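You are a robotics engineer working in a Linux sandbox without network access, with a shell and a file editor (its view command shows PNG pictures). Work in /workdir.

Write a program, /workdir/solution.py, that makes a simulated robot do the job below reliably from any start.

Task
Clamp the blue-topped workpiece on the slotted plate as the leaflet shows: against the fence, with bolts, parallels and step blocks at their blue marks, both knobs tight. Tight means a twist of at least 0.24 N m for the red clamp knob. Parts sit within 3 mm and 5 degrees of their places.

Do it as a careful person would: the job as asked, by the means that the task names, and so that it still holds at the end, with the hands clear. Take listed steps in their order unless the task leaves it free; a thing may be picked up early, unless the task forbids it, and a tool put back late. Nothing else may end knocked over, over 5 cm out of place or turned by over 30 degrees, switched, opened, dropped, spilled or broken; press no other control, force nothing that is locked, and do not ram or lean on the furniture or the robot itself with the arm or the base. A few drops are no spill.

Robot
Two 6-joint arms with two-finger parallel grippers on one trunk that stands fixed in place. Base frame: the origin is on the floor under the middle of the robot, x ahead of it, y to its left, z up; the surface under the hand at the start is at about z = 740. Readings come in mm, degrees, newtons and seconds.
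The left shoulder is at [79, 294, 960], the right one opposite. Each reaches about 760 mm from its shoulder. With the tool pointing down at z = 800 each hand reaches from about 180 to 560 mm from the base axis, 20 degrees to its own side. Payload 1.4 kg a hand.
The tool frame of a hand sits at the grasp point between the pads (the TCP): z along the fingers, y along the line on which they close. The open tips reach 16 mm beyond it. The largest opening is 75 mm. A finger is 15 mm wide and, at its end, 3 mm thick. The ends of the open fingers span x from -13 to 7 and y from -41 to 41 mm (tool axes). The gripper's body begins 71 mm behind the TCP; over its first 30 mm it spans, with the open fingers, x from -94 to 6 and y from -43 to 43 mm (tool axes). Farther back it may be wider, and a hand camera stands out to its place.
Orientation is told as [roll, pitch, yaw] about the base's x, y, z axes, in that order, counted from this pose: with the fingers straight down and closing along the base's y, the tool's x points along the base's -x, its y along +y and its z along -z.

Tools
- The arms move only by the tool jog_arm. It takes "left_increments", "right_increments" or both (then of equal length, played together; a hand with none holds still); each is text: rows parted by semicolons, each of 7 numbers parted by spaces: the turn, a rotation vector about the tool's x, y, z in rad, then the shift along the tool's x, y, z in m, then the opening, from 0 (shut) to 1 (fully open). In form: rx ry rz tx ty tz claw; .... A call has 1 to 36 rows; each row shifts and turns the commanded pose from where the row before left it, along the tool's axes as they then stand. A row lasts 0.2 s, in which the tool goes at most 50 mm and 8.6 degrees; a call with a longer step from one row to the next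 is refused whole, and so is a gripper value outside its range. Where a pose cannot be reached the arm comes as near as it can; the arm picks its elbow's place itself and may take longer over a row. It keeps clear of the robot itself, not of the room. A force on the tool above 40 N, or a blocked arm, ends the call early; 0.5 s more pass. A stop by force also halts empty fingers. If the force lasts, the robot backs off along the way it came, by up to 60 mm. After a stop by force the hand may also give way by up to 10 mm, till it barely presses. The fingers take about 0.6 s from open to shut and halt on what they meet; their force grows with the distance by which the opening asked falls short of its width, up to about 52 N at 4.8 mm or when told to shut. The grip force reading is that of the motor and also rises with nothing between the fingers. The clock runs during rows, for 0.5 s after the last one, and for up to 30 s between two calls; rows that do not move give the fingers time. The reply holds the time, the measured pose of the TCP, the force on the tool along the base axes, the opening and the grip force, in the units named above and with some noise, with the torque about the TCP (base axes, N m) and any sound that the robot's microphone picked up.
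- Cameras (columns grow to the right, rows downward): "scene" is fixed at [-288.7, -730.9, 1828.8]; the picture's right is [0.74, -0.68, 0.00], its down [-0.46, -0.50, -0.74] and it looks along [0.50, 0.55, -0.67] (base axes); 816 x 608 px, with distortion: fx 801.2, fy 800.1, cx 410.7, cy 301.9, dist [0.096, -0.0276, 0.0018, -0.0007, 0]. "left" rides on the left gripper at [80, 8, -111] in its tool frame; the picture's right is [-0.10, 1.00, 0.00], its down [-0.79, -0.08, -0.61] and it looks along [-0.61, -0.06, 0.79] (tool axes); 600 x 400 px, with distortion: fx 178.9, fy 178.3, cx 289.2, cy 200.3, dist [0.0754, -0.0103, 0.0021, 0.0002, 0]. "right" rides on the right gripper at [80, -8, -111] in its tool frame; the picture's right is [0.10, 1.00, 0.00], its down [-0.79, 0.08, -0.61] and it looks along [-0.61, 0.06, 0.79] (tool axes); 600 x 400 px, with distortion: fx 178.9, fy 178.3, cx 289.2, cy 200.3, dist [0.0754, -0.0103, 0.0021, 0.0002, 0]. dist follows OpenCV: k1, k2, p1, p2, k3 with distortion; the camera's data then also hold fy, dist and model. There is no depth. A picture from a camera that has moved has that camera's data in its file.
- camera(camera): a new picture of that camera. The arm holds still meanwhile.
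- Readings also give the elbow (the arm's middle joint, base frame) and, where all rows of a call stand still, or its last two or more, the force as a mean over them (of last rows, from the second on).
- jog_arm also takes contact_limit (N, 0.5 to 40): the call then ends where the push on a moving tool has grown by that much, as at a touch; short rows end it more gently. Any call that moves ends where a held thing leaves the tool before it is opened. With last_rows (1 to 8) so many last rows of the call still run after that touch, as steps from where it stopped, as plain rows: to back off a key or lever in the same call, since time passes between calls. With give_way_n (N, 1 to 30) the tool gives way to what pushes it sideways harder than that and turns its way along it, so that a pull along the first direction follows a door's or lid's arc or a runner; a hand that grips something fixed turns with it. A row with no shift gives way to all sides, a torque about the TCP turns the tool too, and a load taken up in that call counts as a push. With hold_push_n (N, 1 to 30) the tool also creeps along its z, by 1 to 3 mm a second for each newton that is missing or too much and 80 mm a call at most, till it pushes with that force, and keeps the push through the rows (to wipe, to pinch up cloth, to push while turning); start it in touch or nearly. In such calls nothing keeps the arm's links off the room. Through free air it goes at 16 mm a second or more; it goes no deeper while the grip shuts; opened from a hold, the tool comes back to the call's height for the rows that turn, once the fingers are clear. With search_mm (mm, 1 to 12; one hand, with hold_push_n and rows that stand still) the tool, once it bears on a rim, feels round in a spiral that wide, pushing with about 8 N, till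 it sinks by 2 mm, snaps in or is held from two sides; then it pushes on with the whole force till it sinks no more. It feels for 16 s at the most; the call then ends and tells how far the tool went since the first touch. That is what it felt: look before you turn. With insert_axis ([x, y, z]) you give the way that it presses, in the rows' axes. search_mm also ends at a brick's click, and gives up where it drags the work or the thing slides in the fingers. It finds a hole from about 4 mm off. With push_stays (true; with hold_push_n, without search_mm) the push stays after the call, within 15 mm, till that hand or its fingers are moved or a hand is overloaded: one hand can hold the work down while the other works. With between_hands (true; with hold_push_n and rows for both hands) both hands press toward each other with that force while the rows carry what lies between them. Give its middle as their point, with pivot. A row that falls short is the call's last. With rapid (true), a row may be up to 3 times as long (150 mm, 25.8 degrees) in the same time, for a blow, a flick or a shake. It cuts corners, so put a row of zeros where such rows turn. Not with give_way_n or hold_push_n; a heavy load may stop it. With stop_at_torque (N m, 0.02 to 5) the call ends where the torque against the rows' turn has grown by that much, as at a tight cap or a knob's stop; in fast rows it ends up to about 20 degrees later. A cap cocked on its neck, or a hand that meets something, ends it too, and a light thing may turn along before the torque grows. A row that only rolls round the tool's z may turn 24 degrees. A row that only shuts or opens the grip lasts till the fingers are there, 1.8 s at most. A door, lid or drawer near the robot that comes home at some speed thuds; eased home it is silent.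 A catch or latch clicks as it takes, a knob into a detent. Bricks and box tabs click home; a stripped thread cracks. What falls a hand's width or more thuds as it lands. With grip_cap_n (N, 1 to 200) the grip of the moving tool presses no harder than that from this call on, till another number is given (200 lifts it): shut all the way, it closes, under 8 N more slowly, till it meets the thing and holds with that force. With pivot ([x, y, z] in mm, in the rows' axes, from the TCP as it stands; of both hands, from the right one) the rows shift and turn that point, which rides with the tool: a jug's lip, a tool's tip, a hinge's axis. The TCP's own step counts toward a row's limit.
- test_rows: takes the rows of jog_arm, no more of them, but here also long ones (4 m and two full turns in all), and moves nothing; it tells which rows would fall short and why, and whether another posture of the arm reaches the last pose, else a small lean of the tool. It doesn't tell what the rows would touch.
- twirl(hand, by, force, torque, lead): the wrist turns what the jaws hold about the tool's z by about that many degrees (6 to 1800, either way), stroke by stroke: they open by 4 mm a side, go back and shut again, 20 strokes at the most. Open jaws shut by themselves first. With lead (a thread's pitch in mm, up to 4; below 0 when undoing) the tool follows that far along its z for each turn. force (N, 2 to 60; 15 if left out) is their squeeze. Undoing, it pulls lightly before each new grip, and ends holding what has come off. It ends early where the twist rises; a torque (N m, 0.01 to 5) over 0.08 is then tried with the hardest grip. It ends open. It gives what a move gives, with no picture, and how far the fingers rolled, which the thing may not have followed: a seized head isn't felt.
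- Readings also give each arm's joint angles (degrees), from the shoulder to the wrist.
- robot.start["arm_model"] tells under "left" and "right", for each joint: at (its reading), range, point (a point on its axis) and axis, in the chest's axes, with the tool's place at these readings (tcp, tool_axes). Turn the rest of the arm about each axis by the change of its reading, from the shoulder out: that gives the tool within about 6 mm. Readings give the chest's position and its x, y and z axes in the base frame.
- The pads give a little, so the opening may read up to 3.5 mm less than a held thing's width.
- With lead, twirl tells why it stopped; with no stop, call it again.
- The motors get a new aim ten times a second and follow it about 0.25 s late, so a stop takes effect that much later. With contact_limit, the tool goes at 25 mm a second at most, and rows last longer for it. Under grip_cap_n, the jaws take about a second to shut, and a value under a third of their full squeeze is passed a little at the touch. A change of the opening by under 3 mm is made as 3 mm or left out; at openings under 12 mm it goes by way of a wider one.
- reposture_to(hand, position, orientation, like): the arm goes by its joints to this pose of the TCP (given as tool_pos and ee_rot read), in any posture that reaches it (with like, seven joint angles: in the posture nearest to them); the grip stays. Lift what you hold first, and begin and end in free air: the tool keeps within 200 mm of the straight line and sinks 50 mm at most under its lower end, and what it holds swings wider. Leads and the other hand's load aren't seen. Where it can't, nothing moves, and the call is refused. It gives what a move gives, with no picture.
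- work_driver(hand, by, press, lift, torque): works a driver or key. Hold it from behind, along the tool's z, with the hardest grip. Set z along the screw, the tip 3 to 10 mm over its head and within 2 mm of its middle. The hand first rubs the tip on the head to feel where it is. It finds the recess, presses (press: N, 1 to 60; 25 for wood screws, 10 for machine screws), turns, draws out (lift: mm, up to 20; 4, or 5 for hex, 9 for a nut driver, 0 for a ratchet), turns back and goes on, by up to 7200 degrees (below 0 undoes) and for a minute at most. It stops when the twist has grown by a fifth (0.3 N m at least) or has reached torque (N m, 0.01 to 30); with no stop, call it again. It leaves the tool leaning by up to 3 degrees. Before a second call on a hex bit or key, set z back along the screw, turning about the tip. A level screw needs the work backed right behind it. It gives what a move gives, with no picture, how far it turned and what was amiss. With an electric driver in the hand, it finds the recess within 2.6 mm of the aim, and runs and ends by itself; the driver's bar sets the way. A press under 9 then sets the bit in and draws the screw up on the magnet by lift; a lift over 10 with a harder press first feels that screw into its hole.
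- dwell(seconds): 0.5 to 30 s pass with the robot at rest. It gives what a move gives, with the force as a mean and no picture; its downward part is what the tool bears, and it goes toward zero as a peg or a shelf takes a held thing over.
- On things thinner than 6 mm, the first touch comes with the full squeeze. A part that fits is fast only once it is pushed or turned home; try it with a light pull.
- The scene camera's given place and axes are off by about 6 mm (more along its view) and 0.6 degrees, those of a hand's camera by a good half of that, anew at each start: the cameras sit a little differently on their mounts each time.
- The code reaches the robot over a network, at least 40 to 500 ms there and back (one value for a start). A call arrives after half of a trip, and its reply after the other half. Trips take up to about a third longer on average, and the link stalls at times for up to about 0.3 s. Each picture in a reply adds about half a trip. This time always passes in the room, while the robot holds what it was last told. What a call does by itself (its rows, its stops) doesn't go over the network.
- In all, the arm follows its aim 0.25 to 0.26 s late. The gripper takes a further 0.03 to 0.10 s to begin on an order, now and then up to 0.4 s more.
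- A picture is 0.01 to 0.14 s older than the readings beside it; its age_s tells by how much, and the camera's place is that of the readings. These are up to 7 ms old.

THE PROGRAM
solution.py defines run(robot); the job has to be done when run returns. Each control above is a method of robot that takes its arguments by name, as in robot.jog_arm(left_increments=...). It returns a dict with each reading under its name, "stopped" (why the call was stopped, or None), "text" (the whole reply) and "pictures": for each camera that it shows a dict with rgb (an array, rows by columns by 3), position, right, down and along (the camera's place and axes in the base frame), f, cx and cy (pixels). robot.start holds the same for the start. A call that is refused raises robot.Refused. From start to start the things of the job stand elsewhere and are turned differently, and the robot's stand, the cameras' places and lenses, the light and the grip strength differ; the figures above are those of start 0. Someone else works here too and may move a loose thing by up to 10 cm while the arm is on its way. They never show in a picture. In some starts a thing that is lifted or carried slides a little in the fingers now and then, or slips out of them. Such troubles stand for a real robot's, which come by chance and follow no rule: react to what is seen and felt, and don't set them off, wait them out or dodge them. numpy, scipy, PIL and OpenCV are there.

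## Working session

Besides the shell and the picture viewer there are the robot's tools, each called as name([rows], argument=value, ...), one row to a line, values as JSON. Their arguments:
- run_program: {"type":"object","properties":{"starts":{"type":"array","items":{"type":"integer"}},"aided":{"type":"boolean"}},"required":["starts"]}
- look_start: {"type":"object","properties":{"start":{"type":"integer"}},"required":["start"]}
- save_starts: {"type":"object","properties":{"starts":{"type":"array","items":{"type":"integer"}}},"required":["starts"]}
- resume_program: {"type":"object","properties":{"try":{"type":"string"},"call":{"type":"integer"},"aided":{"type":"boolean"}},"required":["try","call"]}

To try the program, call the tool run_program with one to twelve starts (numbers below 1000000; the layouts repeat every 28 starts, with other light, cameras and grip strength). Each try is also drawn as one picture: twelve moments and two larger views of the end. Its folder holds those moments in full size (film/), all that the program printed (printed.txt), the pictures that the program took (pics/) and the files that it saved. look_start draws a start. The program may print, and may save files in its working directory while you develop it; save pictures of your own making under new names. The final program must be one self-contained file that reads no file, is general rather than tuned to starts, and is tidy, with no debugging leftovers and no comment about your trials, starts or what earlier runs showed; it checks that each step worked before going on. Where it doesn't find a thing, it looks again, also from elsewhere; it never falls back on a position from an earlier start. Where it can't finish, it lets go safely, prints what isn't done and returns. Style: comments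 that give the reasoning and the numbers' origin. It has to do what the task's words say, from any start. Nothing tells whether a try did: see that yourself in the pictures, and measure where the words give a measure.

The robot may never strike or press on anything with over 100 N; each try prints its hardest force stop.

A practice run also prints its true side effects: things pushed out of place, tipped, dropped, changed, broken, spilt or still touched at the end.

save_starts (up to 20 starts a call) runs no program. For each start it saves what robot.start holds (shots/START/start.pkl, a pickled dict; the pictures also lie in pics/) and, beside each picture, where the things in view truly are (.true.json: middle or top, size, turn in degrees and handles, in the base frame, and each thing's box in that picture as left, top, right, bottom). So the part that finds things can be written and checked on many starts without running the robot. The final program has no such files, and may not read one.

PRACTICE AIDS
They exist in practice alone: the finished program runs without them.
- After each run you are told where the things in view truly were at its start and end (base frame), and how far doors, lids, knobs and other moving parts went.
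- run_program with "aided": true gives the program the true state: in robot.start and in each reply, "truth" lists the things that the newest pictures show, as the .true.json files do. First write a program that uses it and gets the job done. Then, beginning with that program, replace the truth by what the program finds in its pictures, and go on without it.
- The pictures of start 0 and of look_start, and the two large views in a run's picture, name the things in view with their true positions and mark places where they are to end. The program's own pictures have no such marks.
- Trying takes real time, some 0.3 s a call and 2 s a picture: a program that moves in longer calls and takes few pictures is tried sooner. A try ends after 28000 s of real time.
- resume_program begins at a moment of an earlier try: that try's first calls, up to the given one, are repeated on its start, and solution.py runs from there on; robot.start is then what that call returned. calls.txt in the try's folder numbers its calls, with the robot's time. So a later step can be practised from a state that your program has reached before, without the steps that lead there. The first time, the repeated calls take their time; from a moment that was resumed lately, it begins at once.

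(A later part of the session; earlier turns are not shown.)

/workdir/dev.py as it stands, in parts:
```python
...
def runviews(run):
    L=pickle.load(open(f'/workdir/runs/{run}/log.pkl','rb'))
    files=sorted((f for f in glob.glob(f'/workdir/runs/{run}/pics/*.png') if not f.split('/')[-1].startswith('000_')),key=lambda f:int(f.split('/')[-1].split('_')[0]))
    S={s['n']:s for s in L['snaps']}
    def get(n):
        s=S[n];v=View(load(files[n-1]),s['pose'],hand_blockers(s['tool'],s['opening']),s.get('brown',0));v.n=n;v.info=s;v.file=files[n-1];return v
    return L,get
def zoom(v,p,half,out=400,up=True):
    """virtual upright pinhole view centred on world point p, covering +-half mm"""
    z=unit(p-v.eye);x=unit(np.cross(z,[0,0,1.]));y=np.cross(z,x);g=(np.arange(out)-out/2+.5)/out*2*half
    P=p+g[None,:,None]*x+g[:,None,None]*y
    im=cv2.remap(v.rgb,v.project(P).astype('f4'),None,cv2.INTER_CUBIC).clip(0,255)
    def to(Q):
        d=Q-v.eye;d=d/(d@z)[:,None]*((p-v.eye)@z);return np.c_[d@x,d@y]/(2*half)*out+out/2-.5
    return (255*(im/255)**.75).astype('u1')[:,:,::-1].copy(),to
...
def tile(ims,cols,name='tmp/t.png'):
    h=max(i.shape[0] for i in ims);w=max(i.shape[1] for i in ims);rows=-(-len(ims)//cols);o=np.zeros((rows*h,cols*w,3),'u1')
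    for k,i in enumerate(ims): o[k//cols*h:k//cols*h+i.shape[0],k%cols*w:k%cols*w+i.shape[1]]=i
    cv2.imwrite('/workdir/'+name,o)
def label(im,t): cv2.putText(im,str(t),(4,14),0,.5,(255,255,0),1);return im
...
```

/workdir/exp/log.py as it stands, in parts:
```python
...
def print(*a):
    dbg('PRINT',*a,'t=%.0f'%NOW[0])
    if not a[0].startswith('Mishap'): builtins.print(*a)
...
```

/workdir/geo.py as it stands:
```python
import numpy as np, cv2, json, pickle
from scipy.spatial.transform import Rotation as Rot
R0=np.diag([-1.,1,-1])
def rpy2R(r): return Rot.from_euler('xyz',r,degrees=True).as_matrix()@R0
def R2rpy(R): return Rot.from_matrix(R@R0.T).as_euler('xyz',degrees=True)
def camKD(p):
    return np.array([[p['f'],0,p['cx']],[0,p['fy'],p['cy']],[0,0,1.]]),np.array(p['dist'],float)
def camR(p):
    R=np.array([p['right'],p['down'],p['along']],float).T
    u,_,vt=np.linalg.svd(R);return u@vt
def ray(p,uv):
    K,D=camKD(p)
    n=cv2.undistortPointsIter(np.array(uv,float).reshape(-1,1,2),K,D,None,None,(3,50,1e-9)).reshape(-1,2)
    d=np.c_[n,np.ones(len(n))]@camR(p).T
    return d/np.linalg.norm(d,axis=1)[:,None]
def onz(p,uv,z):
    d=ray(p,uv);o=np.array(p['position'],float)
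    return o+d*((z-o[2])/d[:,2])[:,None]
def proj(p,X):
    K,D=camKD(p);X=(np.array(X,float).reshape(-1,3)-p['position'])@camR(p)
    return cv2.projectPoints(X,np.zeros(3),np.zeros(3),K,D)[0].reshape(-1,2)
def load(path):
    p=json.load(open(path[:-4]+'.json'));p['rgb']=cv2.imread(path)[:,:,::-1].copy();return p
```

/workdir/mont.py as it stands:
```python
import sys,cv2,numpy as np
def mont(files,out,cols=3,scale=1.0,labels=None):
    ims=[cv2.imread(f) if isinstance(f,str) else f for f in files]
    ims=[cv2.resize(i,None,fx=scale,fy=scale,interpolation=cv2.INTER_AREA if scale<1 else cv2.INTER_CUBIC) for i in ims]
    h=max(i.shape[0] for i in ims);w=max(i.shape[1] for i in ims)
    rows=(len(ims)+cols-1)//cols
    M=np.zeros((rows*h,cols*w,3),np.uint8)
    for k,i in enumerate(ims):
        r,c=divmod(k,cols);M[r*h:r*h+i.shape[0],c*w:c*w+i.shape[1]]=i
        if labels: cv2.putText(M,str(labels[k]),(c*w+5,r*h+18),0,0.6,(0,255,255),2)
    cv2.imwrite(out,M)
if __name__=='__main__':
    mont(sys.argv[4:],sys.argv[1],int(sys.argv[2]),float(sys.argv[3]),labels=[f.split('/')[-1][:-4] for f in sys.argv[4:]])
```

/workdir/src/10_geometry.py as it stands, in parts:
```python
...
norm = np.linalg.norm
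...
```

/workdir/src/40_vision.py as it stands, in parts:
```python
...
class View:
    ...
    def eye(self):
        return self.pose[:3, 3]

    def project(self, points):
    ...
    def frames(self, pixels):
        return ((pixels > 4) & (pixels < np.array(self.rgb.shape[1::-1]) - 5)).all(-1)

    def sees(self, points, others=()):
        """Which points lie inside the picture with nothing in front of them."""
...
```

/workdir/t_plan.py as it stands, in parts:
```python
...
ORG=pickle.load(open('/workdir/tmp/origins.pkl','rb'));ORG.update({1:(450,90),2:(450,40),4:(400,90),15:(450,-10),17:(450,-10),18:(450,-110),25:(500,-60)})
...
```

```bash
cd /workdir && cat mis.sh sl.sh; grep -E "^PRINT|^STEP|^DONE" runs/033_start4/dbg.txt | cut -c1-160; grep -m 40 "sightings" runs/033_start4/dbg.txt | cut -c1-220
```

```text
#!/bin/bash
# mis.sh run pattern [lines] : log lines before each matching mishap
grep -vE "^     (load|grip)|!! send|^    snap" /workdir/runs/$1/dbg.txt | grep -B${3:-8} "PRINT.*$2" | cut -c1-${4:-140}
#!/bin/bash
# short log: sl.sh run
grep -E "^(STEP|DONE|PRINT| pick|  approach|  push|  review|  !!|Traceback|[A-Za-z<>_.]*(Error|Mishap))|SLID" /workdir/runs/$1/dbg.txt | grep -v ^STEP | cut -c1-${2:-150}
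STEP bolt 1
PRINT Mishap: a bolt would not enter the slot. t=208
DONE bolt 1 (0.2 43.0 -13.5 yaw -89.9 tilt 0.0) call 225 t=308 cpu 40
STEP bolt -1
DONE bolt -1 (-0.4 -43.2 -13.5 yaw 89.9 tilt 0.0) call 281 t=387 cpu 45
STEP fence 0
DONE fence 0 (32.4 -0.8 -10.0 yaw -89.1 tilt 0.0) call 336 t=447 cpu 49
STEP parallel -1
DONE parallel -1 (-11.7 -20.6 -0.0 yaw 90.8 tilt 0.0) call 383 t=506 cpu 53
STEP parallel 1
PRINT Mishap: the fingers did not get down round a parallel. t=542
PRINT Mishap: the right arm fell short of its aim. t=572
PRINT Mishap: a parallel is not where it was expected. t=615
PRINT Mishap: neither arm has a way to take a parallel as it is needed. t=683
PRINT Mishap: the right arm fell short of its aim. t=722
PRINT Mishap: a parallel is not where it was expected. t=748
PRINT Mishap: a parallel is not where it was expected. t=793
PRINT Mishap: a parallel is not where it was expected. t=814
DONE parallel 1 (-11.3 19.3 -0.0 yaw 89.8 tilt 0.1) call 686 t=967 cpu 118
STEP workpiece 0
DONE workpiece 0 (-0.2 -0.8 16.0 yaw 89.9 tilt 0.1) call 735 t=1033 cpu 122
STEP step block -1
PRINT Mishap: the left arm was stopped (stopped in row 7 (left hand): the force on the tool passed its limit at 40 N (the readings are from after the stop); the
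PRINT Mishap: a step block is 2.8 mm off its place. t=1273
PRINT Mishap: a step block was not found. t=1655
PRINT Mishap: a step block was not found. t=1850
PRINT Mishap: a step block met something before it was down. t=2077
PRINT Mishap: the left arm was stopped (stopped in row 13 (left hand): the force on the tool passed its limit at 40 N (the readings are from after the stop); th
PRINT Mishap: the left arm was stopped (stopped in row 13 (left hand): the force on the tool passed its limit at 40 N (the readings are from after the stop); th
PRINT Mishap: the left arm was stopped (stopped in row 13 (left hand): the force on the tool passed its limit at 40 N (the readings are from after the stop); th
PRINT Mishap: the left arm was stopped (stopped in row 13 (left hand): the force on the tool passed its limit at 40 N (the readings are from after the stop); th
PRINT Mishap: the left arm was stopped (stopped in row 13 (left hand): the force on the tool passed its limit at 40 N (the readings are from after the stop); th
PRINT Stopping: a step block could not be put in its place. t=2129
PRINT Not done: step block not placed, step block not placed, strap not placed, strap not placed, washer not placed, washer not placed, knob not placed, knob no
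   sightings bolt [24, 25, 26] 0.94+0.60 [ 136. -335.   17.] | 0.73+0.49 [ 139. -268.   17.] | 0.38+0.44 [152. 288.   8.] | 0.51+0.18 [-47. 143. -21.]
   sightings fence [24, 25, 26] 0.83+0.60 [ 106. -262.   -4.] | 0.67+0.52 [ -88. -392.   -4.] | 0.63+0.27 [  22. -393.  -14.] | 0.54+0.15 [ -71. -407.  -23.]
   sightings parallel [24, 25, 26] 0.84+0.72 [ 83. 264. -20.] | 0.84+0.46 [ 108. -486.   -8.] | 0.55+0.68 [ 163. -488.  -23.] | 0.88+0.36 [ 131. -491.  -21.]
   sightings workpiece [24, 25, 26] 0.83+0.71 [-143.   94.  -20.] | 0.46+0.23 [  81. -478.   -1.] | 0.32+0.35 [ 147. -499.  -21.] | 0.47+0.18 [ 100. -482.   -6.]
   sightings step block [24, 25, 26] 0.76+0.72 [302. 283.  -7.] | 0.74+0.69 [118. 170.  -7.] | 0.70+0.35 [310. 282. -25.] | 0.66+0.42 [144. 253. -27.]
   sightings strap [24, 25, 26] 0.81+0.68 [145. 258. -24.] | 0.69+0.66 [ 21. 226. -25.] | 0.67+0.24 [315. 281. -24.] | 0.52+0.14 [300. 279.   5.]
   sightings washer [24, 25, 26] 0.68+0.69 [ -15. -327.  -12.] | 0.69+0.57 [ -11. -260.  -11.] | 0.42+0.38 [ 129. -484.  -15.] | 0.32+0.40 [ 183. -477.  -29.]
   sightings knob [24, 25, 26] 0.68+0.73 [-140. -336.  -20.] | 0.67+0.55 [-159. -145.  -20.] | 0.20+0.32 [ 146. -475.  -16.] | 0.18+0.24 [ 160. -486.  -23.]
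   sightings bearing cap [24, 25, 26] 0.90+0.84 [ -69. -397.  -24.] | 0.77+0.42 [  25. -394.  -23.] | 0.46+0.27 [ 113. -243.  -16.]
   sightings parallel [24, 25, 26] 0.84+0.46 [ 108. -486.   -8.] | 0.55+0.68 [ 163. -488.  -23.] | 0.88+0.36 [ 131. -491.  -21.] | 0.54+0.39 [-115.  278.  -21.]
   sightings bolt [27, 28] 0.97+0.46 [ 139. -268.   18.] | 0.43+0.26 [ 168. -287.  -19.] | 0.17+0.16 [ 129. -244.  -17.]
   sightings strap [27, 28] 0.14+0.23 [ 133. -283.   12.]
   sightings step block [27, 28] 0.27+0.17 [ 154. -274.   -5.]
   sightings bolt [52, 53] 1.10+0.72 [-126.   -9.   10.] | 0.52+0.24 [-98. -10. -20.] | 0.27+0.12 [-159.  -28.  -21.] | 0.22+0.10 [-159.    7.  -24.]
   sightings strap [52, 53] 0.25+0.28 [-115.  -10.  -22.] | 0.19+0.26 [-129.  -22.  -18.] | 0.20+0.17 [-103.   -1.  -28.] | 0.21+0.14 [-103.  -19.  -29.]
   sightings step block [52, 53] 0.27+0.08 [-114.   -2.   -7.] | 0.20+0.11 [-124.  -27.  -19.] | 0.23+0.08 [-122.   -3.  -22.]
   sightings bolt [63, 64] 0.88+0.49 [ 134. -335.   18.] | 0.36+0.28 [ 155. -314.  -15.] | 0.25+0.14 [ 149. -363.  -12.] | 0.09+0.15 [ 111. -354.  -16.]
   sightings strap [63, 64] 0.20+0.31 [ 145. -323.  -12.] | 0.11+0.21 [ 125. -348.   13.]
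   sightings step block [63, 64] 0.21+0.15 [ 136. -326.   -1.]
   sightings fence [74, 75] 0.86+0.39 [ 106. -262.   -2.] | 0.43+0.23 [ 103. -279.    8.] | 0.46+0.16 [ 117. -260.  -13.] | 0.27+0.06 [  98. -239.    5.]
   sightings bearing cap [74, 75] 0.40+0.27 [ 112. -259.  -15.]
   sightings parallel [88, 89] 0.86+0.51 [ 82. 263. -22.] | 0.19+0.11 [126. 276.   6.] | 0.25+0.03 [ 62. 313.   3.] | 0.18+0.06 [ 60. 294.   6.]
   sightings parallel [103, 104] 0.82+0.39 [ 104. -482.   -8.] | 0.68+0.12 [  92. -482.  -18.] | 0.31+0.46 [ 120. -480.  -21.] | 0.21+0.20 [ 126. -450.  -23.]
   sightings parallel [107, 108] 0.77+0.36 [ 105. -485.   -8.] | 0.55+0.13 [  92. -475.  -18.] | 0.27+0.09 [  98. -438.    6.] | 0.28+0.06 [  99. -491.  -26.]
   sightings parallel [113, 114] 0.54+0.46 [-104.  -54.  -30.] | 0.47+0.35 [-128.  -13.  -21.] | 0.24+0.34 [-138.  -25.    4.] | 0.44+0.06 [-139.   23.   11.]
   sightings parallel [116, 117] 0.26+0.39 [-133.  -45.  -24.] | 0.31+0.12 [-98. -48. -19.] | 0.21+0.27 [-125.  -95.  -22.] | 0.20+0.16 [-139.  -81.    5.]
   sightings parallel [118, 119] 0.47+0.14 [-99.  41.   4.] | 0.36+0.20 [-101.   24.    7.] | 0.07+0.39 [-105.   -5.  -22.] | 0.15+0.17 [-128.  -40.  -24.]
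   sightings parallel [120, 121, 122] 0.55+0.41 [-103.  -29.  -21.] | 0.52+0.31 [-178. -134.  -26.] | 0.44+0.23 [-173. -113.  -21.] | 0.42+0.13 [-96. -95.   5.]
   sightings parallel [123, 124] 0.58+0.20 [-121.  -42.  -26.] | 0.30+0.34 [-95.  -7. -25.] | 0.24+0.34 [-133.  -64.    5.] | 0.16+0.24 [-143.  -11.  -24.]
   sightings parallel [125, 126, 127] 0.61+0.51 [-149.  -86.  -24.] | 0.39+0.33 [-170. -116.  -22.] | 0.49+0.17 [ -84. -107.    5.] | 0.40+0.24 [ -84. -138.    7.]
   sightings parallel [128, 129] 0.66+0.37 [-137.  -80.  -40.] | 0.22+0.30 [-146.  -87.  -24.] | 0.16+0.38 [-190.  -68.    2.] | 0.40+0.13 [-170.  -62.  -22.]
   sightings parallel [130, 131] 0.59+0.62 [-155.  -38.  -20.] | 0.54+0.62 [-180.  -78.  -26.] | 0.30+0.43 [-143.  -80.  -52.] | 0.23+0.12 [-137.  -76.    3.]
   sightings parallel [132, 133] 0.58+0.44 [-104.  -47.  -27.] | 0.40+0.24 [-134.  -17.  -18.] | 0.45+0.12 [-136.   24.    8.] | 0.31+0.21 [-139.  -24.    4.]
   sightings parallel [135, 136] 0.60+0.32 [-120.  -22.  -20.] | 0.33+0.24 [-94. -59. -21.] | 0.42+0.13 [-121.   -6.    5.] | 0.14+0.09 [-80. -77. -25.]
   sightings parallel [138, 139] 0.58+0.29 [-112.  -26.  -24.] | 0.47+0.30 [-123.  -46.  -24.] | 0.32+0.15 [-92. -42.   4.] | 0.28+0.10 [-163.  -43.  -25.]
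   sightings parallel [140, 141] 0.51+0.24 [-116.  -31.  -30.] | 0.21+0.17 [-82. -53.   3.] | 0.10+0.15 [-77. -51. -18.] | 0.16+0.13 [-135.  -27.    6.]
   sightings parallel [142, 143, 144] 0.63+0.31 [-125.  -31.  -21.] | 0.46+0.47 [-208.   42.    5.] | 0.39+0.00 [-199.   91.  -26.] | -0.34+0.12 [-179.  -73.    7.]
   sightings parallel [145, 146] 0.85+0.39 [-88.  12. -25.] | 0.57+0.28 [-127.  -32.  -16.] | 0.28+0.17 [-137.  -25.    6.] | 0.31+0.13 [-88. -47.   3.]
   sightings parallel [148, 149] 0.65+0.27 [-115.  -30.  -27.] | 0.54+0.60 [-106.  -14.  -22.] | 0.32+0.38 [-127.  -49.    9.] | 0.20+0.34 [-129.  -31.  -15.]
   sightings parallel [150, 151] 0.57+0.40 [-123.  -22.  -18.] | 0.58+0.16 [-135.  -44.  -16.] | 0.33+0.16 [-100.  -58.  -20.] | 0.23+0.28 [-94. -44.   5.]
```

```bash
cd /workdir && ls runs/033_start4 runs/033_start4/film; cat t_asg.py
```

```text
runs/033_start4:
calls.txt
check.pkl
dbg.txt
film
film.png
log.pkl
pics
printed.txt
solution.py

runs/033_start4/film:
00_0s.png
01_52s.png
02_119s.png
03_212s.png
04_330s.png
05_515s.png
06_747s.png
07_923s.png
08_1143s.png
09_1487s.png
10_1841s.png
11_2159s.png
from t_insp import *
for run in sys.argv[1:]:
  L,get=runviews(run);o=plate_origin(L['snaps'][-1]['base']);T=true_things(L['truth'],o)
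  txt=open(f'runs/{run}/dbg.txt').read()
  n0=int(re.search(r'sightings bolt \[\d+, \d+, (\d+)\]',txt).group(1))
  views=[get(s['n']) for s in L['snaps'] if s['n']<=n0 and s['brown'].any()]
  b=bench_at(L['snaps'][-1]);sc=Scout(types.SimpleNamespace(bench=b))
  for t in b.things: t.pose=None
  S0=Scout.sightings
  def sw(self,views,kind,*a):
    S=S0(self,views,kind,*a)
    if kind in(): print('   ',kind.name,' | '.join('%.2f %s'%(s.score,s.middle.round()) for s in S[:4]))
    return S
  Scout.sightings=sw
  t0=time.time();sc.assign(views,b.missing(BOLT),.9);sc.assign(views,b.missing(),1.1);sc.assign(views,b.missing(),.65);Scout.sightings=S0
  print(run,'%.0fs'%(time.time()-t0),[(t.kind.name[:4],None if t.pose is None else int(min(norm(u.middle-t.middle) for u in T if u.kind is t.kind))) for t in b.things])
  b.chart(views);im=np.zeros(b.litter.shape+(3,),'u1');im[b.litter]=(0,0,255);cv2.imwrite(f'tmp/lit_{run[-2:]}.png',cv2.resize(im[::-1,::-1],None,fx=2,fy=2,interpolation=0))
  pickle.dump(dict(litter=b.litter,things=[(t.kind.name,t.pose) for t in b.things],fixtures=L['snaps'][-1]['fixtures']),open(f'tmp/bench_{run}.pkl','wb'))
```

View /workdir/runs/033_start4/film.png

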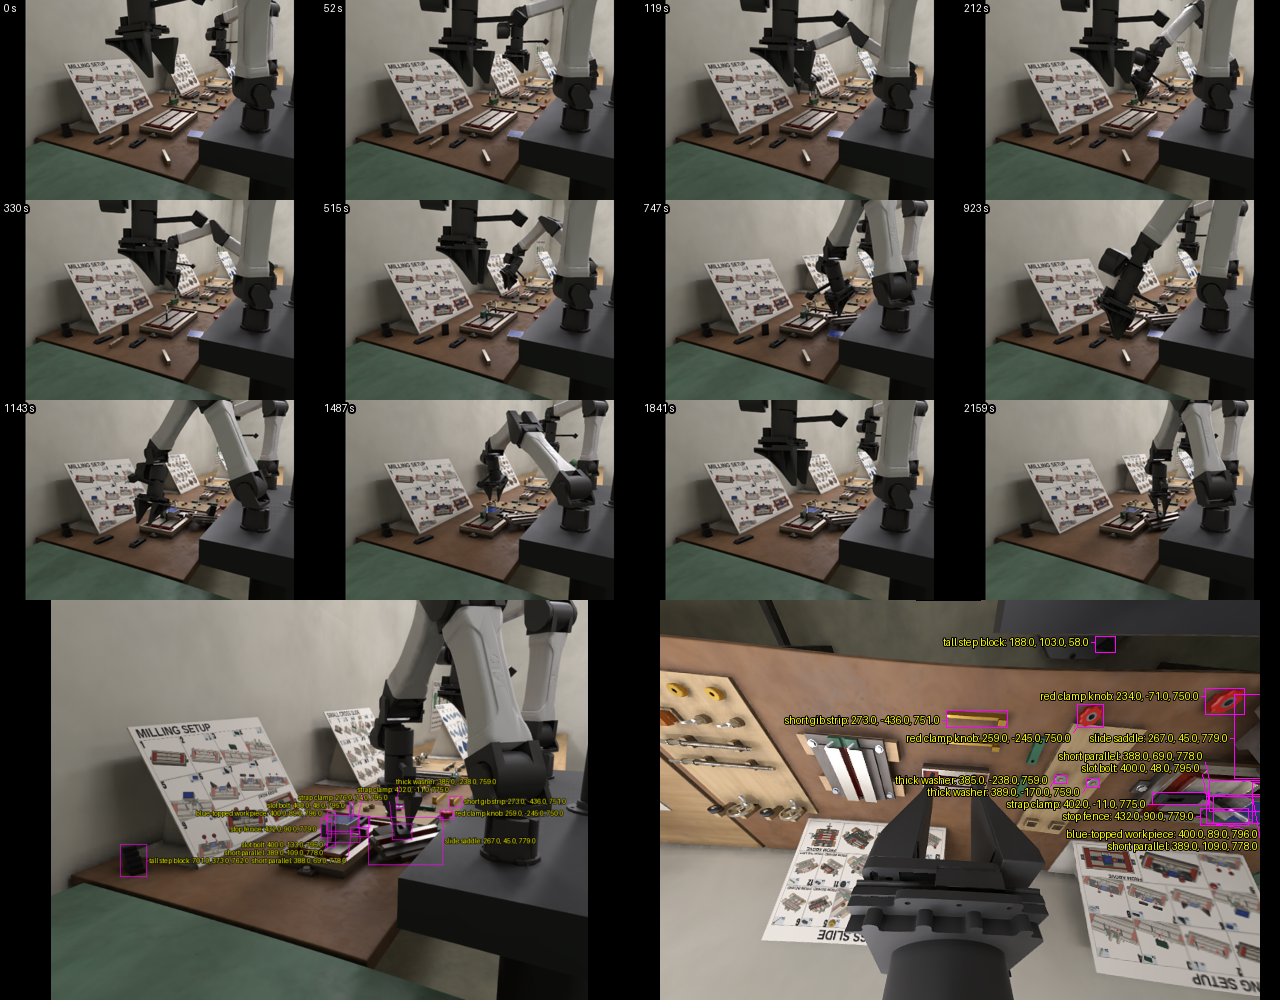

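```bash
cd /workdir && cat t_insp.py | head -40; cat exp/truth.py; cat sv.py
```

```text
from dev import *
import re,types
exec(open('/workdir/exp/truth.py').read())
def bench_at(s):
    b=Bench()
    for t,(n,p) in zip(b.things,s['things']): t.pose=p
    for n,k in(('board',BOARD),('leaflet',LEAFLET)):
        if s['fixtures'][n] is not None: b.fixtures[k]=s['fixtures'][n]
    return b
if __name__=='__main__':
 for run in sys.argv[1:]:
  L,get=runviews(run);o=plate_origin(L['snaps'][-1]['base']);T=true_things(L['truth'],o)
  txt=open(f'runs/{run}/dbg.txt').read();last=None
  def rep(s):
    t=min((t for t in T if t.kind is s.kind),key=lambda t:norm(t.middle-s.middle));e=s.kind.gap(t.pose,s.pose)
    return '%.2f(%.2f+%.2f)'%(s.score,s.contrast,s.fit.support)+('[%.0f %.0f%s]'%(norm(t.middle-s.middle),norm(e[3:]),' T%d'%t.tilt if t.tilt else '') if norm(t.middle-s.middle)<20 else 'X(%d,%d)'%tuple(s.middle[:2]))
  n0=int(re.search(r'sightings bolt \[\d+, \d+, (\d+)\]',txt).group(1))
  views=[get(s['n']) for s in L['snaps'] if s['n']<=n0 and s['brown'].any()]
  b=bench_at(L['snaps'][-1]);sc=Scout(types.SimpleNamespace(bench=b))
  for k in Bench.PARTS:
    t0=time.time();S=sc.sightings(views,k,np.zeros(3),500,6,b.things);print(run[4:],'%-10s %.1fs'%(k.name,time.time()-t0),' | '.join(rep(s) for s in S[:Bench.PARTS[k]+1]))
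  for m in re.finditer(r'sightings ([a-z ]+) \[(\d+), (\d+)\].*\n  inspect.*?\(([-\d.]+) ([-\d.]+)',txt):
    k=KIND[m.group(1)];vs=[get(int(m.group(i))) for i in(2,3)];b=bench_at(vs[0].info);sc=Scout(types.SimpleNamespace(bench=b))
    t=min((t for t in b.things if t.kind is k and t.pose is not None),key=lambda t:norm(t.pose[:2,3]-[float(m.group(4)),float(m.group(5))]))
    S=sc.sightings(vs,k,t.middle,35,2,[t],[t.pose]);print('    close',k.name,' | '.join(rep(s) for s in S[:2]))
NAMES={'blue-topped workpiece':WORKPIECE,'short parallel':PARALLEL,'tall step block':BLOCK,'strap clamp':STRAP,'stop fence':FENCE,'slot bolt':BOLT,'thick washer':WASHER,'red clamp knob':KNOB}
def plate_origin(base):
    o=inv(base)[:3,3];return np.array([round(o[0]/50)*50,round((o[1]-40)/50)*50+40,740-TABLE])
def true_things(truth,origin):
    out=[]
    for t in truth:
        if t['name'] in NAMES:
            k=NAMES[t['name']];th=Thing(k,shift(*(np.array(t['centre'])-origin))@turn(Z,t['yaw'])@shift(*-k.solid.middle));th.tilt=t.get('tilt',0);out.append(th)
    return out
# usage: sv.py run half what n...   what: kind name (zoom on the nearest known thing/load), overlays all known things
from dev import *
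run,half,what=sys.argv[1],float(sys.argv[2]),sys.argv[3]
L,get=runviews(run);ims=[]
for n in map(int,sys.argv[4:]):
    v=get(n);s=v.info;items=[(KIND[k].solid,p) for k,p in s['things'] if p is not None]
    if s['load']: items.append((KIND[s['load']].solid,s['tool']@s['hold']))
    c=[KIND[k].middle(p) for k,p in s['things'] if p is not None and k.startswith(what)]
    if what=='load': p=KIND[s['load']].middle(s['tool']@s['hold'])
    elif what=='tcp': p=s['tool'][:3,3]
    elif ',' in what: p=np.array(eval(what),float)
    else: p=min(c,key=lambda m:norm(m-s['tool'][:3,3]))
    if half==0: ims.append(full(v));continue
    ims+=[label(zoom(v,p,half,380)[0],n),over(v,p,half,items,380,items)]
tile(ims,4 if half else 3)
```

```bash
cd /workdir && export OMP_NUM_THREADS=1 && python - <<'E'
from t_plan import *
import collections
print(sorted(ORG.items()))
rows=collections.defaultdict(list)
for s in sorted(ORG):
    try:
        th={}
        for c in('scene','left','right'):
            for t in json.load(open(f'shots/{s}/pics/000_{c}.true.json'))['things']: th[t['name'],tuple(t['centre'])]=t
    except Exception as e: print(s,e);continue
    for t in th.values(): rows[t['name']].append([*(np.array(t['centre'])-[*ORG[s],770]),s])
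for n,r in rows.items():
    r=np.array(r);d=norm(r[:,:2],axis=1)
    if d.min()<620: print('%-28s n=%d x %4.0f..%4.0f y %4.0f..%4.0f z %3.0f..%3.0f  d %3.0f..%3.0f'%(n,len(r),r[:,0].min(),r[:,0].max(),r[:,1].min(),r[:,1].max(),r[:,2].min(),r[:,2].max(),d.min(),d.max()))
E
```

```text
[(0, (400, 40)), (1, (450, 90)), (2, (450, 40)), (3, (400, -10)), (4, (400, 90)), (5, (500, -10)), (6, (500, -60)), (7, (400, -10)), (8, (450, 90)), (9, (500, 40)), (10, (450, 90)), (11, (400, 40)), (12, (500, -60)), (13, (400, -60)), (14, (400, -10)), (15, (450, -10)), (16, (500, -10)), (17, (450, -10)), (18, (450, -110)), (19, (450, -10)), (20, (350, -110)), (21, (500, -60)), (22, (400, -60)), (23, (450, -110)), (24, (400, -10)), (25, (500, -60)), (26, (350, -10)), (27, (400, -110))]
stop fence                   n=28 x    9.. 187 y -364.. -70 z -19.. -1  d 149..389
blue-topped workpiece        n=28 x -158.. -79 y   94.. 331 z -20..-20  d 171..357
slot bolt                    n=56 x   77.. 188 y -336..-183 z  17.. 17  d 226..377
short parallel               n=56 x -146.. 121 y   66.. 337 z -22..-22  d 131..358
tall step block              n=56 x   94.. 301 y   -1.. 337 z  -8.. -8  d 127..413
strap clamp                  n=56 x -101.. 204 y  113.. 333 z -25..-25  d 156..343
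thick washer                 n=54 x  -72..  38 y -337..-197 z -11..-11  d 198..337
red clamp knob               n=56 x -194.. -64 y -403.. -39 z -20..-12  d 142..430
short gib strip              n=9 x -127..-127 y -526..-526 z -19..-19  d 541..541
long gib strip               n=9 x  -77.. -77 y -538..-538 z -19..-19  d 543..543
clamping kit board           n=13 x  -31..  26 y -299..-227 z -18..-18  d 228..299
bearing cap                  n=12 x  -70..  25 y -395..-395 z -24..-24  d 396..401
```

```bash
cd /workdir && export OMP_NUM_THREADS=1 && python - <<'E'
from dev import *
L,get=runviews('033_start4')
ims=[]
for s in L['snaps']:
    if s['n']<=26:
        v=get(s['n']);p=np.array([[-115,278,-22.]])
        if v.frames(v.project(p))[0]:
            print(s['n'],v.eye.round(),norm(v.eye-p).round(),v.sees(p)[0])
            ims.append(label(zoom(v,p[0],70,300)[0],s['n']))
for n in (103,104): ims.append(label(zoom(get(n),np.array([104,-482,-8.]),70,300)[0],n))
tile(ims,5)
E
```

```text
3 [-146.   53.  308.] 401.0 True
7 [-51. -29. 212.] 391.0 True
9 [-131.   56.  229.] 335.0 False
10 [-140.  214.  228.] 259.0 True
11 [ 71. 342. 182.] 283.0 True
12 [175. 282. 228.] 383.0 True
13 [139.  87. 228.] 404.0 True
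18 [-124.  -72.  206.] 417.0 True
19 [-46. -85. 208.] 435.0 True
22 [-220. -167.  180.] 500.0 True
23 [-220. -358.  181.] 675.0 True
24 [ -88. -346.  178.] 656.0 True
25 [  65. -372.  179.] 704.0 False
26 [  77. -261.  179.] 606.0 False
```

View /workdir/tmp/t.png

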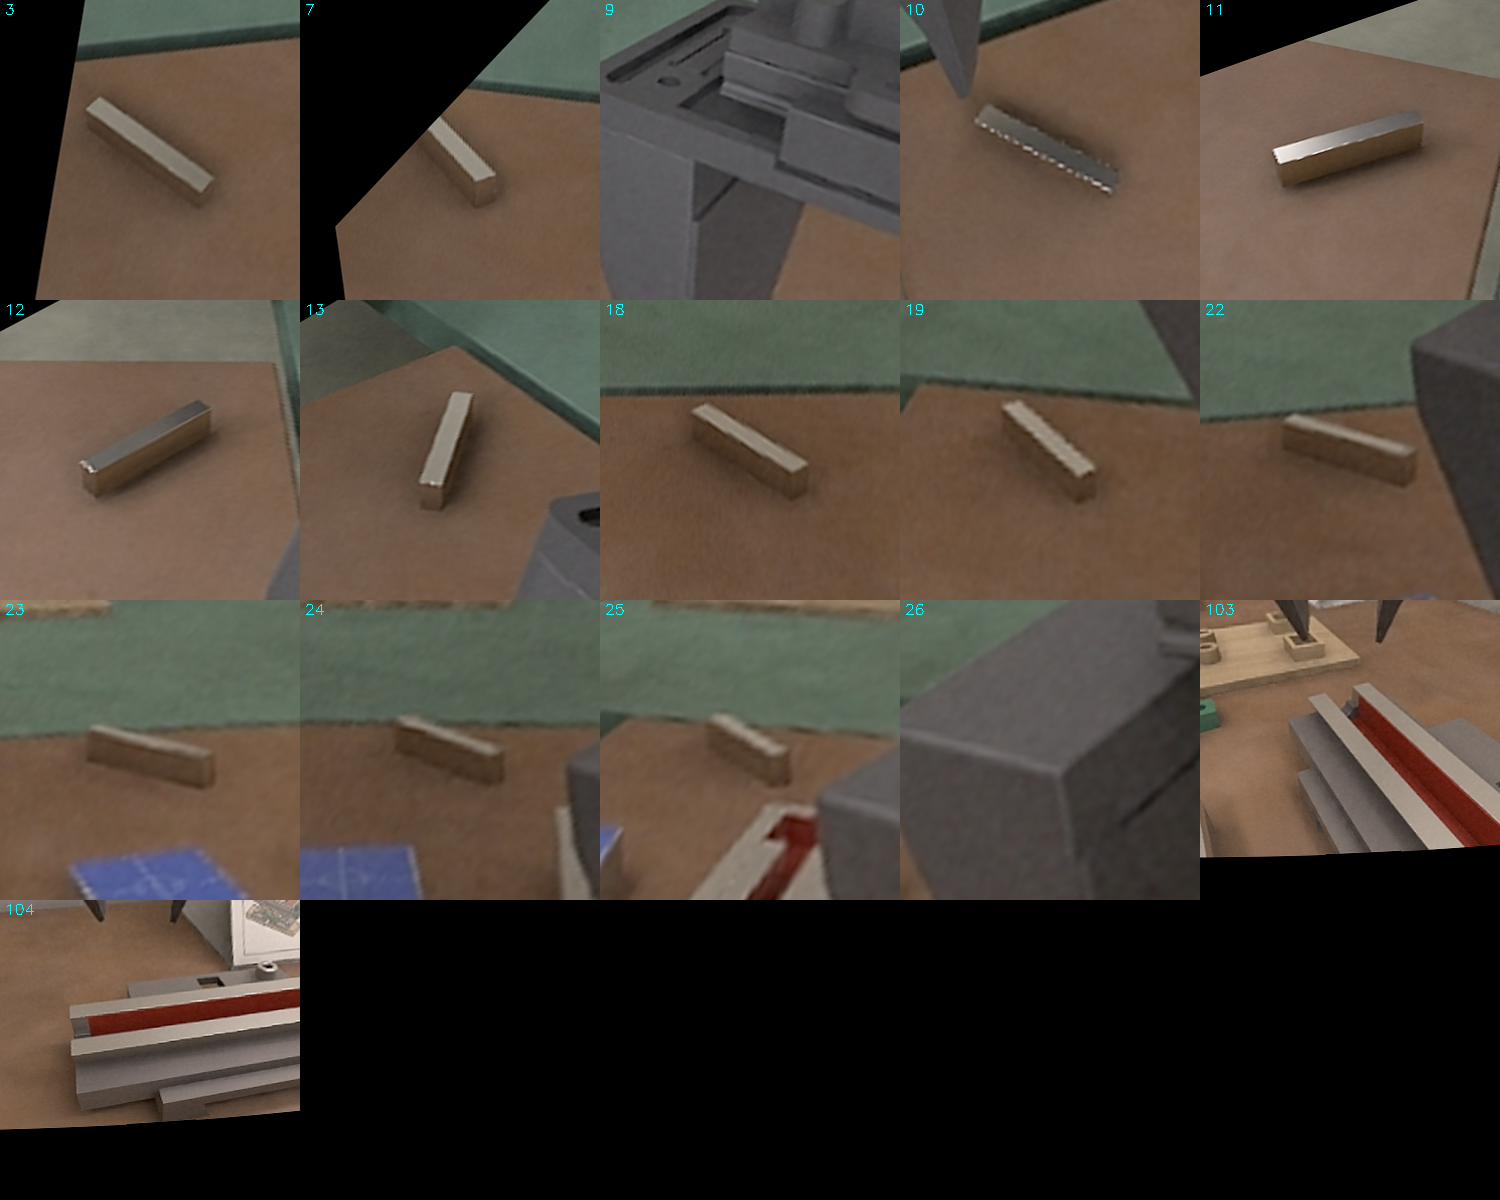

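```bash
cd /workdir && awk '/STEP step block -1/{f=1} f' runs/033_start4/dbg.txt | grep -vE "^     (load|grip|settle|sight)|^    snap|   wind" | cut -c1-330 | head -50
```

```text
STEP step block -1
   sightings step block [200, 201] 0.79+0.59 [118. 170.  -7.] | 0.62+0.37 [111. 177. -22.] | 0.40+0.10 [120. 192. -23.]
   sightings strap [200, 201] 0.38+0.26 [121. 156. -17.] | 0.40+0.16 [102. 188.   7.] | 0.36+0.13 [129. 170. -27.]
  inspect step block (118.0 170.3 -29.9 yaw 134.5 tilt 0.2) err [-0.1  0.3  0.6] yaw 1 cpu 125
 pick step block left cost 3.6 w 25 tilt 0 q [  7.  59.  68.  51.  88. -33.] hold [ 14.   0.  -5.  -0. -90.  -0.] to (-144.5 -91.3 -7.5 yaw 120.0 tilt 90.0)
   track step block (117.9 170.1 -30.0 yaw 133.9 tilt 0.2) moved [-0.1  0.2 -0.   0.  -0.  -0.6] err [-0.1  0.   0.5] yaw -0
   track step block (117.7 170.0 -30.0 yaw 133.7 tilt 0.2) moved [ 0.   0.2 -0.   0.   0.  -0.3] err [-0.3 -0.1  0.5] yaw -0
   see_load SLID (100.6 185.0 41.3 yaw 126.0 tilt 92.7) err [ 0.8 -0.6  0.3] yaw -0
   see_load  (-142.0 -98.3 33.4 yaw -61.2 tilt 90.0) err [ 1.5  1.  -2.7] yaw -1 T4
  !! MISHAP the left arm was stopped (stopped in row 7 (left hand): the force on the tool passed its limit at 40 N (the readings are from after the stop); the commanded pose is now the measured one) [ 48.52  31.19 111.13  29.32  85.59  84.2 ]
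PRINT Mishap: the left arm was stopped (stopped in row 7 (left hand): the force on the tool passed its limit at 40 N (the readings are from after the stop); the commanded pose is now the measured one). t=1074
  !! send left [ 0.01 -0.08 -0.   -0.01 -0.01  0.01] [ 48.52  31.19 111.13  29.32  85.59  84.2 ] ['stops so far: 1, the hardest at 40 N'] [0.0, -0.8, 0.4] t=1075
  !! send left [ 0.03  1.56  0.93 -0.19  0.1   0.09] [ 48.43  28.25 109.4   35.41  85.67  84.1 ] ['stops so far: 1, the hardest at 40 N'] [0.1, 0.2, -5.0] t=1077
  !! send left [-0.38 -1.15 -0.83  1.24 -0.18  0.35] [ 49.21  30.81 106.55  39.21  88.6   55.68] ['stops so far: 1, the hardest at 40 N'] [2.3, -0.3, 6.5] t=1080
  !! send left [-0.55 -6.63 -3.    7.71  0.57 -0.1 ] [ 49.61  31.23 107.    37.1   88.2   55.01] ['stops so far: 1, the hardest at 40 N'] [-2.7, 6.6, 28.2] t=1084
  !! send left [-0.25 -0.69 -0.59  1.27  0.28 -0.1 ] [ 49.49  30.81 106.72  37.7   88.31  54.8 ] ['stops so far: 1, the hardest at 40 N'] [0.9, 0.1, 5.0] t=1085
  !! send left [ 0.15 -0.87 -0.6   0.07 -0.53  0.12] [ 49.89  30.62 106.71  36.5   87.5   55.01] ['stops so far: 1, the hardest at 40 N'] [0.7, -1.2, 2.9] t=1086
  !! send left [-0.1   0.61  0.71 -0.69  0.06  0.23] [ 49.84  28.49 105.59  39.39  87.37  55.  ] ['stops so far: 1, the hardest at 40 N'] [-0.3, 0.1, -2.9] t=1088
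  !! send left [-0.07  0.99  0.3  -0.03  0.2   0.24] [ 49.77  26.96 103.76  43.01  87.39  54.91] ['stops so far: 1, the hardest at 40 N'] [-0.2, 0.6, -2.1] t=1089
  !! send left [-0.12 -0.85 -0.06  0.07 -0.36 -0.02] [ 55.82  15.23 134.57 -11.72  93.9   13.69] ['stops so far: 1, the hardest at 40 N'] [1.2, 0.2, 2.8] t=1093
  !! send left [ 0.27 -1.28 -0.93  1.28 -0.82  0.22] [ 46.76  21.13 120.03  22.81  47.8  -62.79] ['stops so far: 1, the hardest at 40 N'] [-0.6, -0.5, 4.9] t=1098
   sightings step block [207, 208] 0.13+0.17 [-126. -128.   -5.] | 0.23+0.11 [-136.  -43.  -18.] | 0.10+0.11 [-121.  -79.   -5.] | 0.07+0.10 [-124.  -97.  -16.]
  inspect step block None  cpu 130
  !! send left [ 0.58 -1.28 -1.    1.03 -2.74  0.78] [ 46.72  21.37 120.4   21.91  47.57 -62.51] ['stops so far: 1, the hardest at 40 N'] [-1.0, 0.1, 5.0] t=1101
  !! send left [-0.3  -0.68 -0.28  0.09 -0.65 -0.4 ] [ 55.01  15.74 134.6  -11.71  95.79  13.71] ['stops so far: 1, the hardest at 40 N'] [1.2, 0.1, 3.8] t=1106
   sightings step block [209, 210] 0.31+0.25 [-122. -131.  -15.] | 0.28+0.08 [-126. -115.   -8.] | 0.17+0.11 [-114. -119.  -24.] | 0.03+0.10 [-118.  -81.   -8.]
  inspect step block None  cpu 131
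  !! send left [ 0.28  0.54  0.52 -0.37  0.36  0.35] [ 53.93  14.6  120.7   22.81  85.69  -0.18] ['stops so far: 1, the hardest at 40 N'] [-1.2, 1.3, -2.3] t=1110
  !! send left [ 0.35 -0.98  1.   -0.64  0.45  0.37] [ 51.65  41.64  82.52  50.1   77.88 -62.4 ] ['stops so far: 1, the hardest at 40 N'] [-4.3, 4.2, -0.1] t=1113
  !! send left [-0.31 -0.7   0.67 -0.13 -0.48 -0.23] [57.2  43.87 78.49 50.73 95.3  62.88] ['stops so far: 1, the hardest at 40 N'] [-2.5, 6.4, 0.2] t=1119
   sightings step block [211, 212, 213] 0.49+0.14 [-133.   34.   -8.] | 0.12+0.29 [-116.   43.   -6.] | 0.23+0.22 [-140.   20.  -26.] | 0.18+0.14 [-118.   -6.   -8.]
  !! send left [-0.27  0.77 -0.44  0.43 -0.47  0.28] [ 60.28  10.2  114.64  38.64 101.1   49.  ] ['stops so far: 1, the hardest at 40 N'] [3.7, -4.9, -0.1] t=1124
  !! send left [ 0.24 -0.34  0.53 -0.42  0.35  0.42] [ 45.98  10.74 114.82  42.    70.02 -51.93] ['stops so far: 1, the hardest at 40 N'] [-5.2, 4.5, -0.5] t=1128
  !! send left [-0.3  -1.16  1.32 -0.85 -0.74  0.35] [ 54.28  43.89  68.26  66.18  76.6  -90.08] ['stops so far: 1, the hardest at 40 N'] [-4.5, 6.4, -0.9] t=1132
   sightings step block [214, 215, 216] 0.38+0.37 [-36.   8.  25.] | 0.40+0.32 [-38.  13.   6.] | 0.11+0.53 [-11.  48.   6.] | 0.41+0.13 [-221.   89.  -17.]
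  !! send left [-0.21  1.   -0.88  0.55 -0.64 -0.46] [ 60.03  20.01 114.82  50.4   93.89 -39.49] ['stops so far: 1, the hardest at 40 N'] [2.8, -4.0, 0.2] t=1137
  !! send left [ 0.22  0.58 -0.55  0.52 -0.62  0.23] [ 32.11   8.21 137.81  43.61 104.06 -50.99] ['stops so far: 1, the hardest at 40 N'] [1.3, -2.8, -0.2] t=1140
  !! send left [ 0.12 -0.77  0.97 -0.69 -0.57 -0.03] [ 11.92  25.42 114.69  42.48 107.2  -71.69] ['stops so far: 1, the hardest at 40 N'] [-3.7, 0.0, -0.2] t=1143
  !! send left [ 0.2  -0.89  0.91 -0.56 -0.48  0.23] [  9.09  53.48  65.81  57.62 107.6  -90.39] ['stops so far: 1, the hardest at 40 N'] [-8.4, 1.5, 0.8] t=1146
  !! send left [-0.08  0.99 -0.03 -0.31  0.3  -0.2 ] [ 28.69  49.9   66.58  61.88  97.22 -85.42] ['stops so far: 1, the hardest at 40 N'] [1.4, -0.4, -0.5] t=1149
  !! send left [ 0.37  0.47 -0.38 -0.3   0.41 -0.31] [-34.91  -0.19  99.62  75.11  90.09 -30.  ] ['stops so far: 1, the hardest at 40 N'] [3.3, 1.1, 2.1] t=1155
  !! send right [-0.32 -0.52 -0.02  0.73  0.24 -0.51] [40.33 40.27 82.95 64.28 80.09 42.31] ['stops so far: 1, the hardest at 40 N'] [-2.7, -2.9, 0.7] t=1160
  !! send right [ 0.33  0.47 -0.38  0.42 -0.14  0.21] [ 15.13  22.08 112.4   55.13  84.98  16.8 ] ['stops so far: 1, the hardest at 40 N'] [1.8, 1.7, -1.6] t=1163
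  !! send right [ 0.29 -1.16  1.15 -0.51  0.46 -0.29] [ 3.82 37.79 88.08 60.79 80.01 51.02] ['stops so far: 1, the hardest at 40 N'] [-5.7, 0.9, 0.2] t=1167
  !! send right [ 0.23 -0.7   0.58 -0.27  0.49 -0.33] [-7.54 51.42 69.4  61.69 68.   84.59] ['stops so far: 1, the hardest at 40 N'] [-7.0, 2.0, -0.3] t=1170
  !! send right [-0.01 -0.67  0.39 -0.26  0.22 -0.23] [ 7.97 59.9  52.99 69.2  67.4  85.01] ['stops so far: 1, the hardest at 40 N'] [-8.9, -1.0, -0.3] t=1173
   sightings step block [224, 225, 226] 0.51+0.16 [ 20. 214.  -6.] | 0.49+0.13 [151. 271.  -7.] | 0.46+0.11 [147. 247.  -7.] | 0.30+0.32 [-127.  -93.  -16.]
  !! send right [ 0.29  0.32 -0.29 -0.47 -0.28  0.37] [-35.06  -0.49 100.03  74.8   90.27 -30.11] ['stops so far: 1, the hardest at 40 N'] [4.0, -0.5, 1.3] t=1181
  !! send left [-0.19 -0.39 -0.47  0.41  0.49  0.2 ] [ -3.4   24.61 114.68  32.28  58.49 -70.91] ['stops so far: 1, the hardest at 40 N'] [2.9, 0.7, 1.3] t=1185
  !! send left [-0.09 -0.82 -0.53  0.52 -0.45 -0.38] [ -0.85  21.26 121.26   6.18  94.77  17.71] ['stops so far: 1, the hardest at 40 N'] [1.0, -0.9, 2.7] t=1190
```

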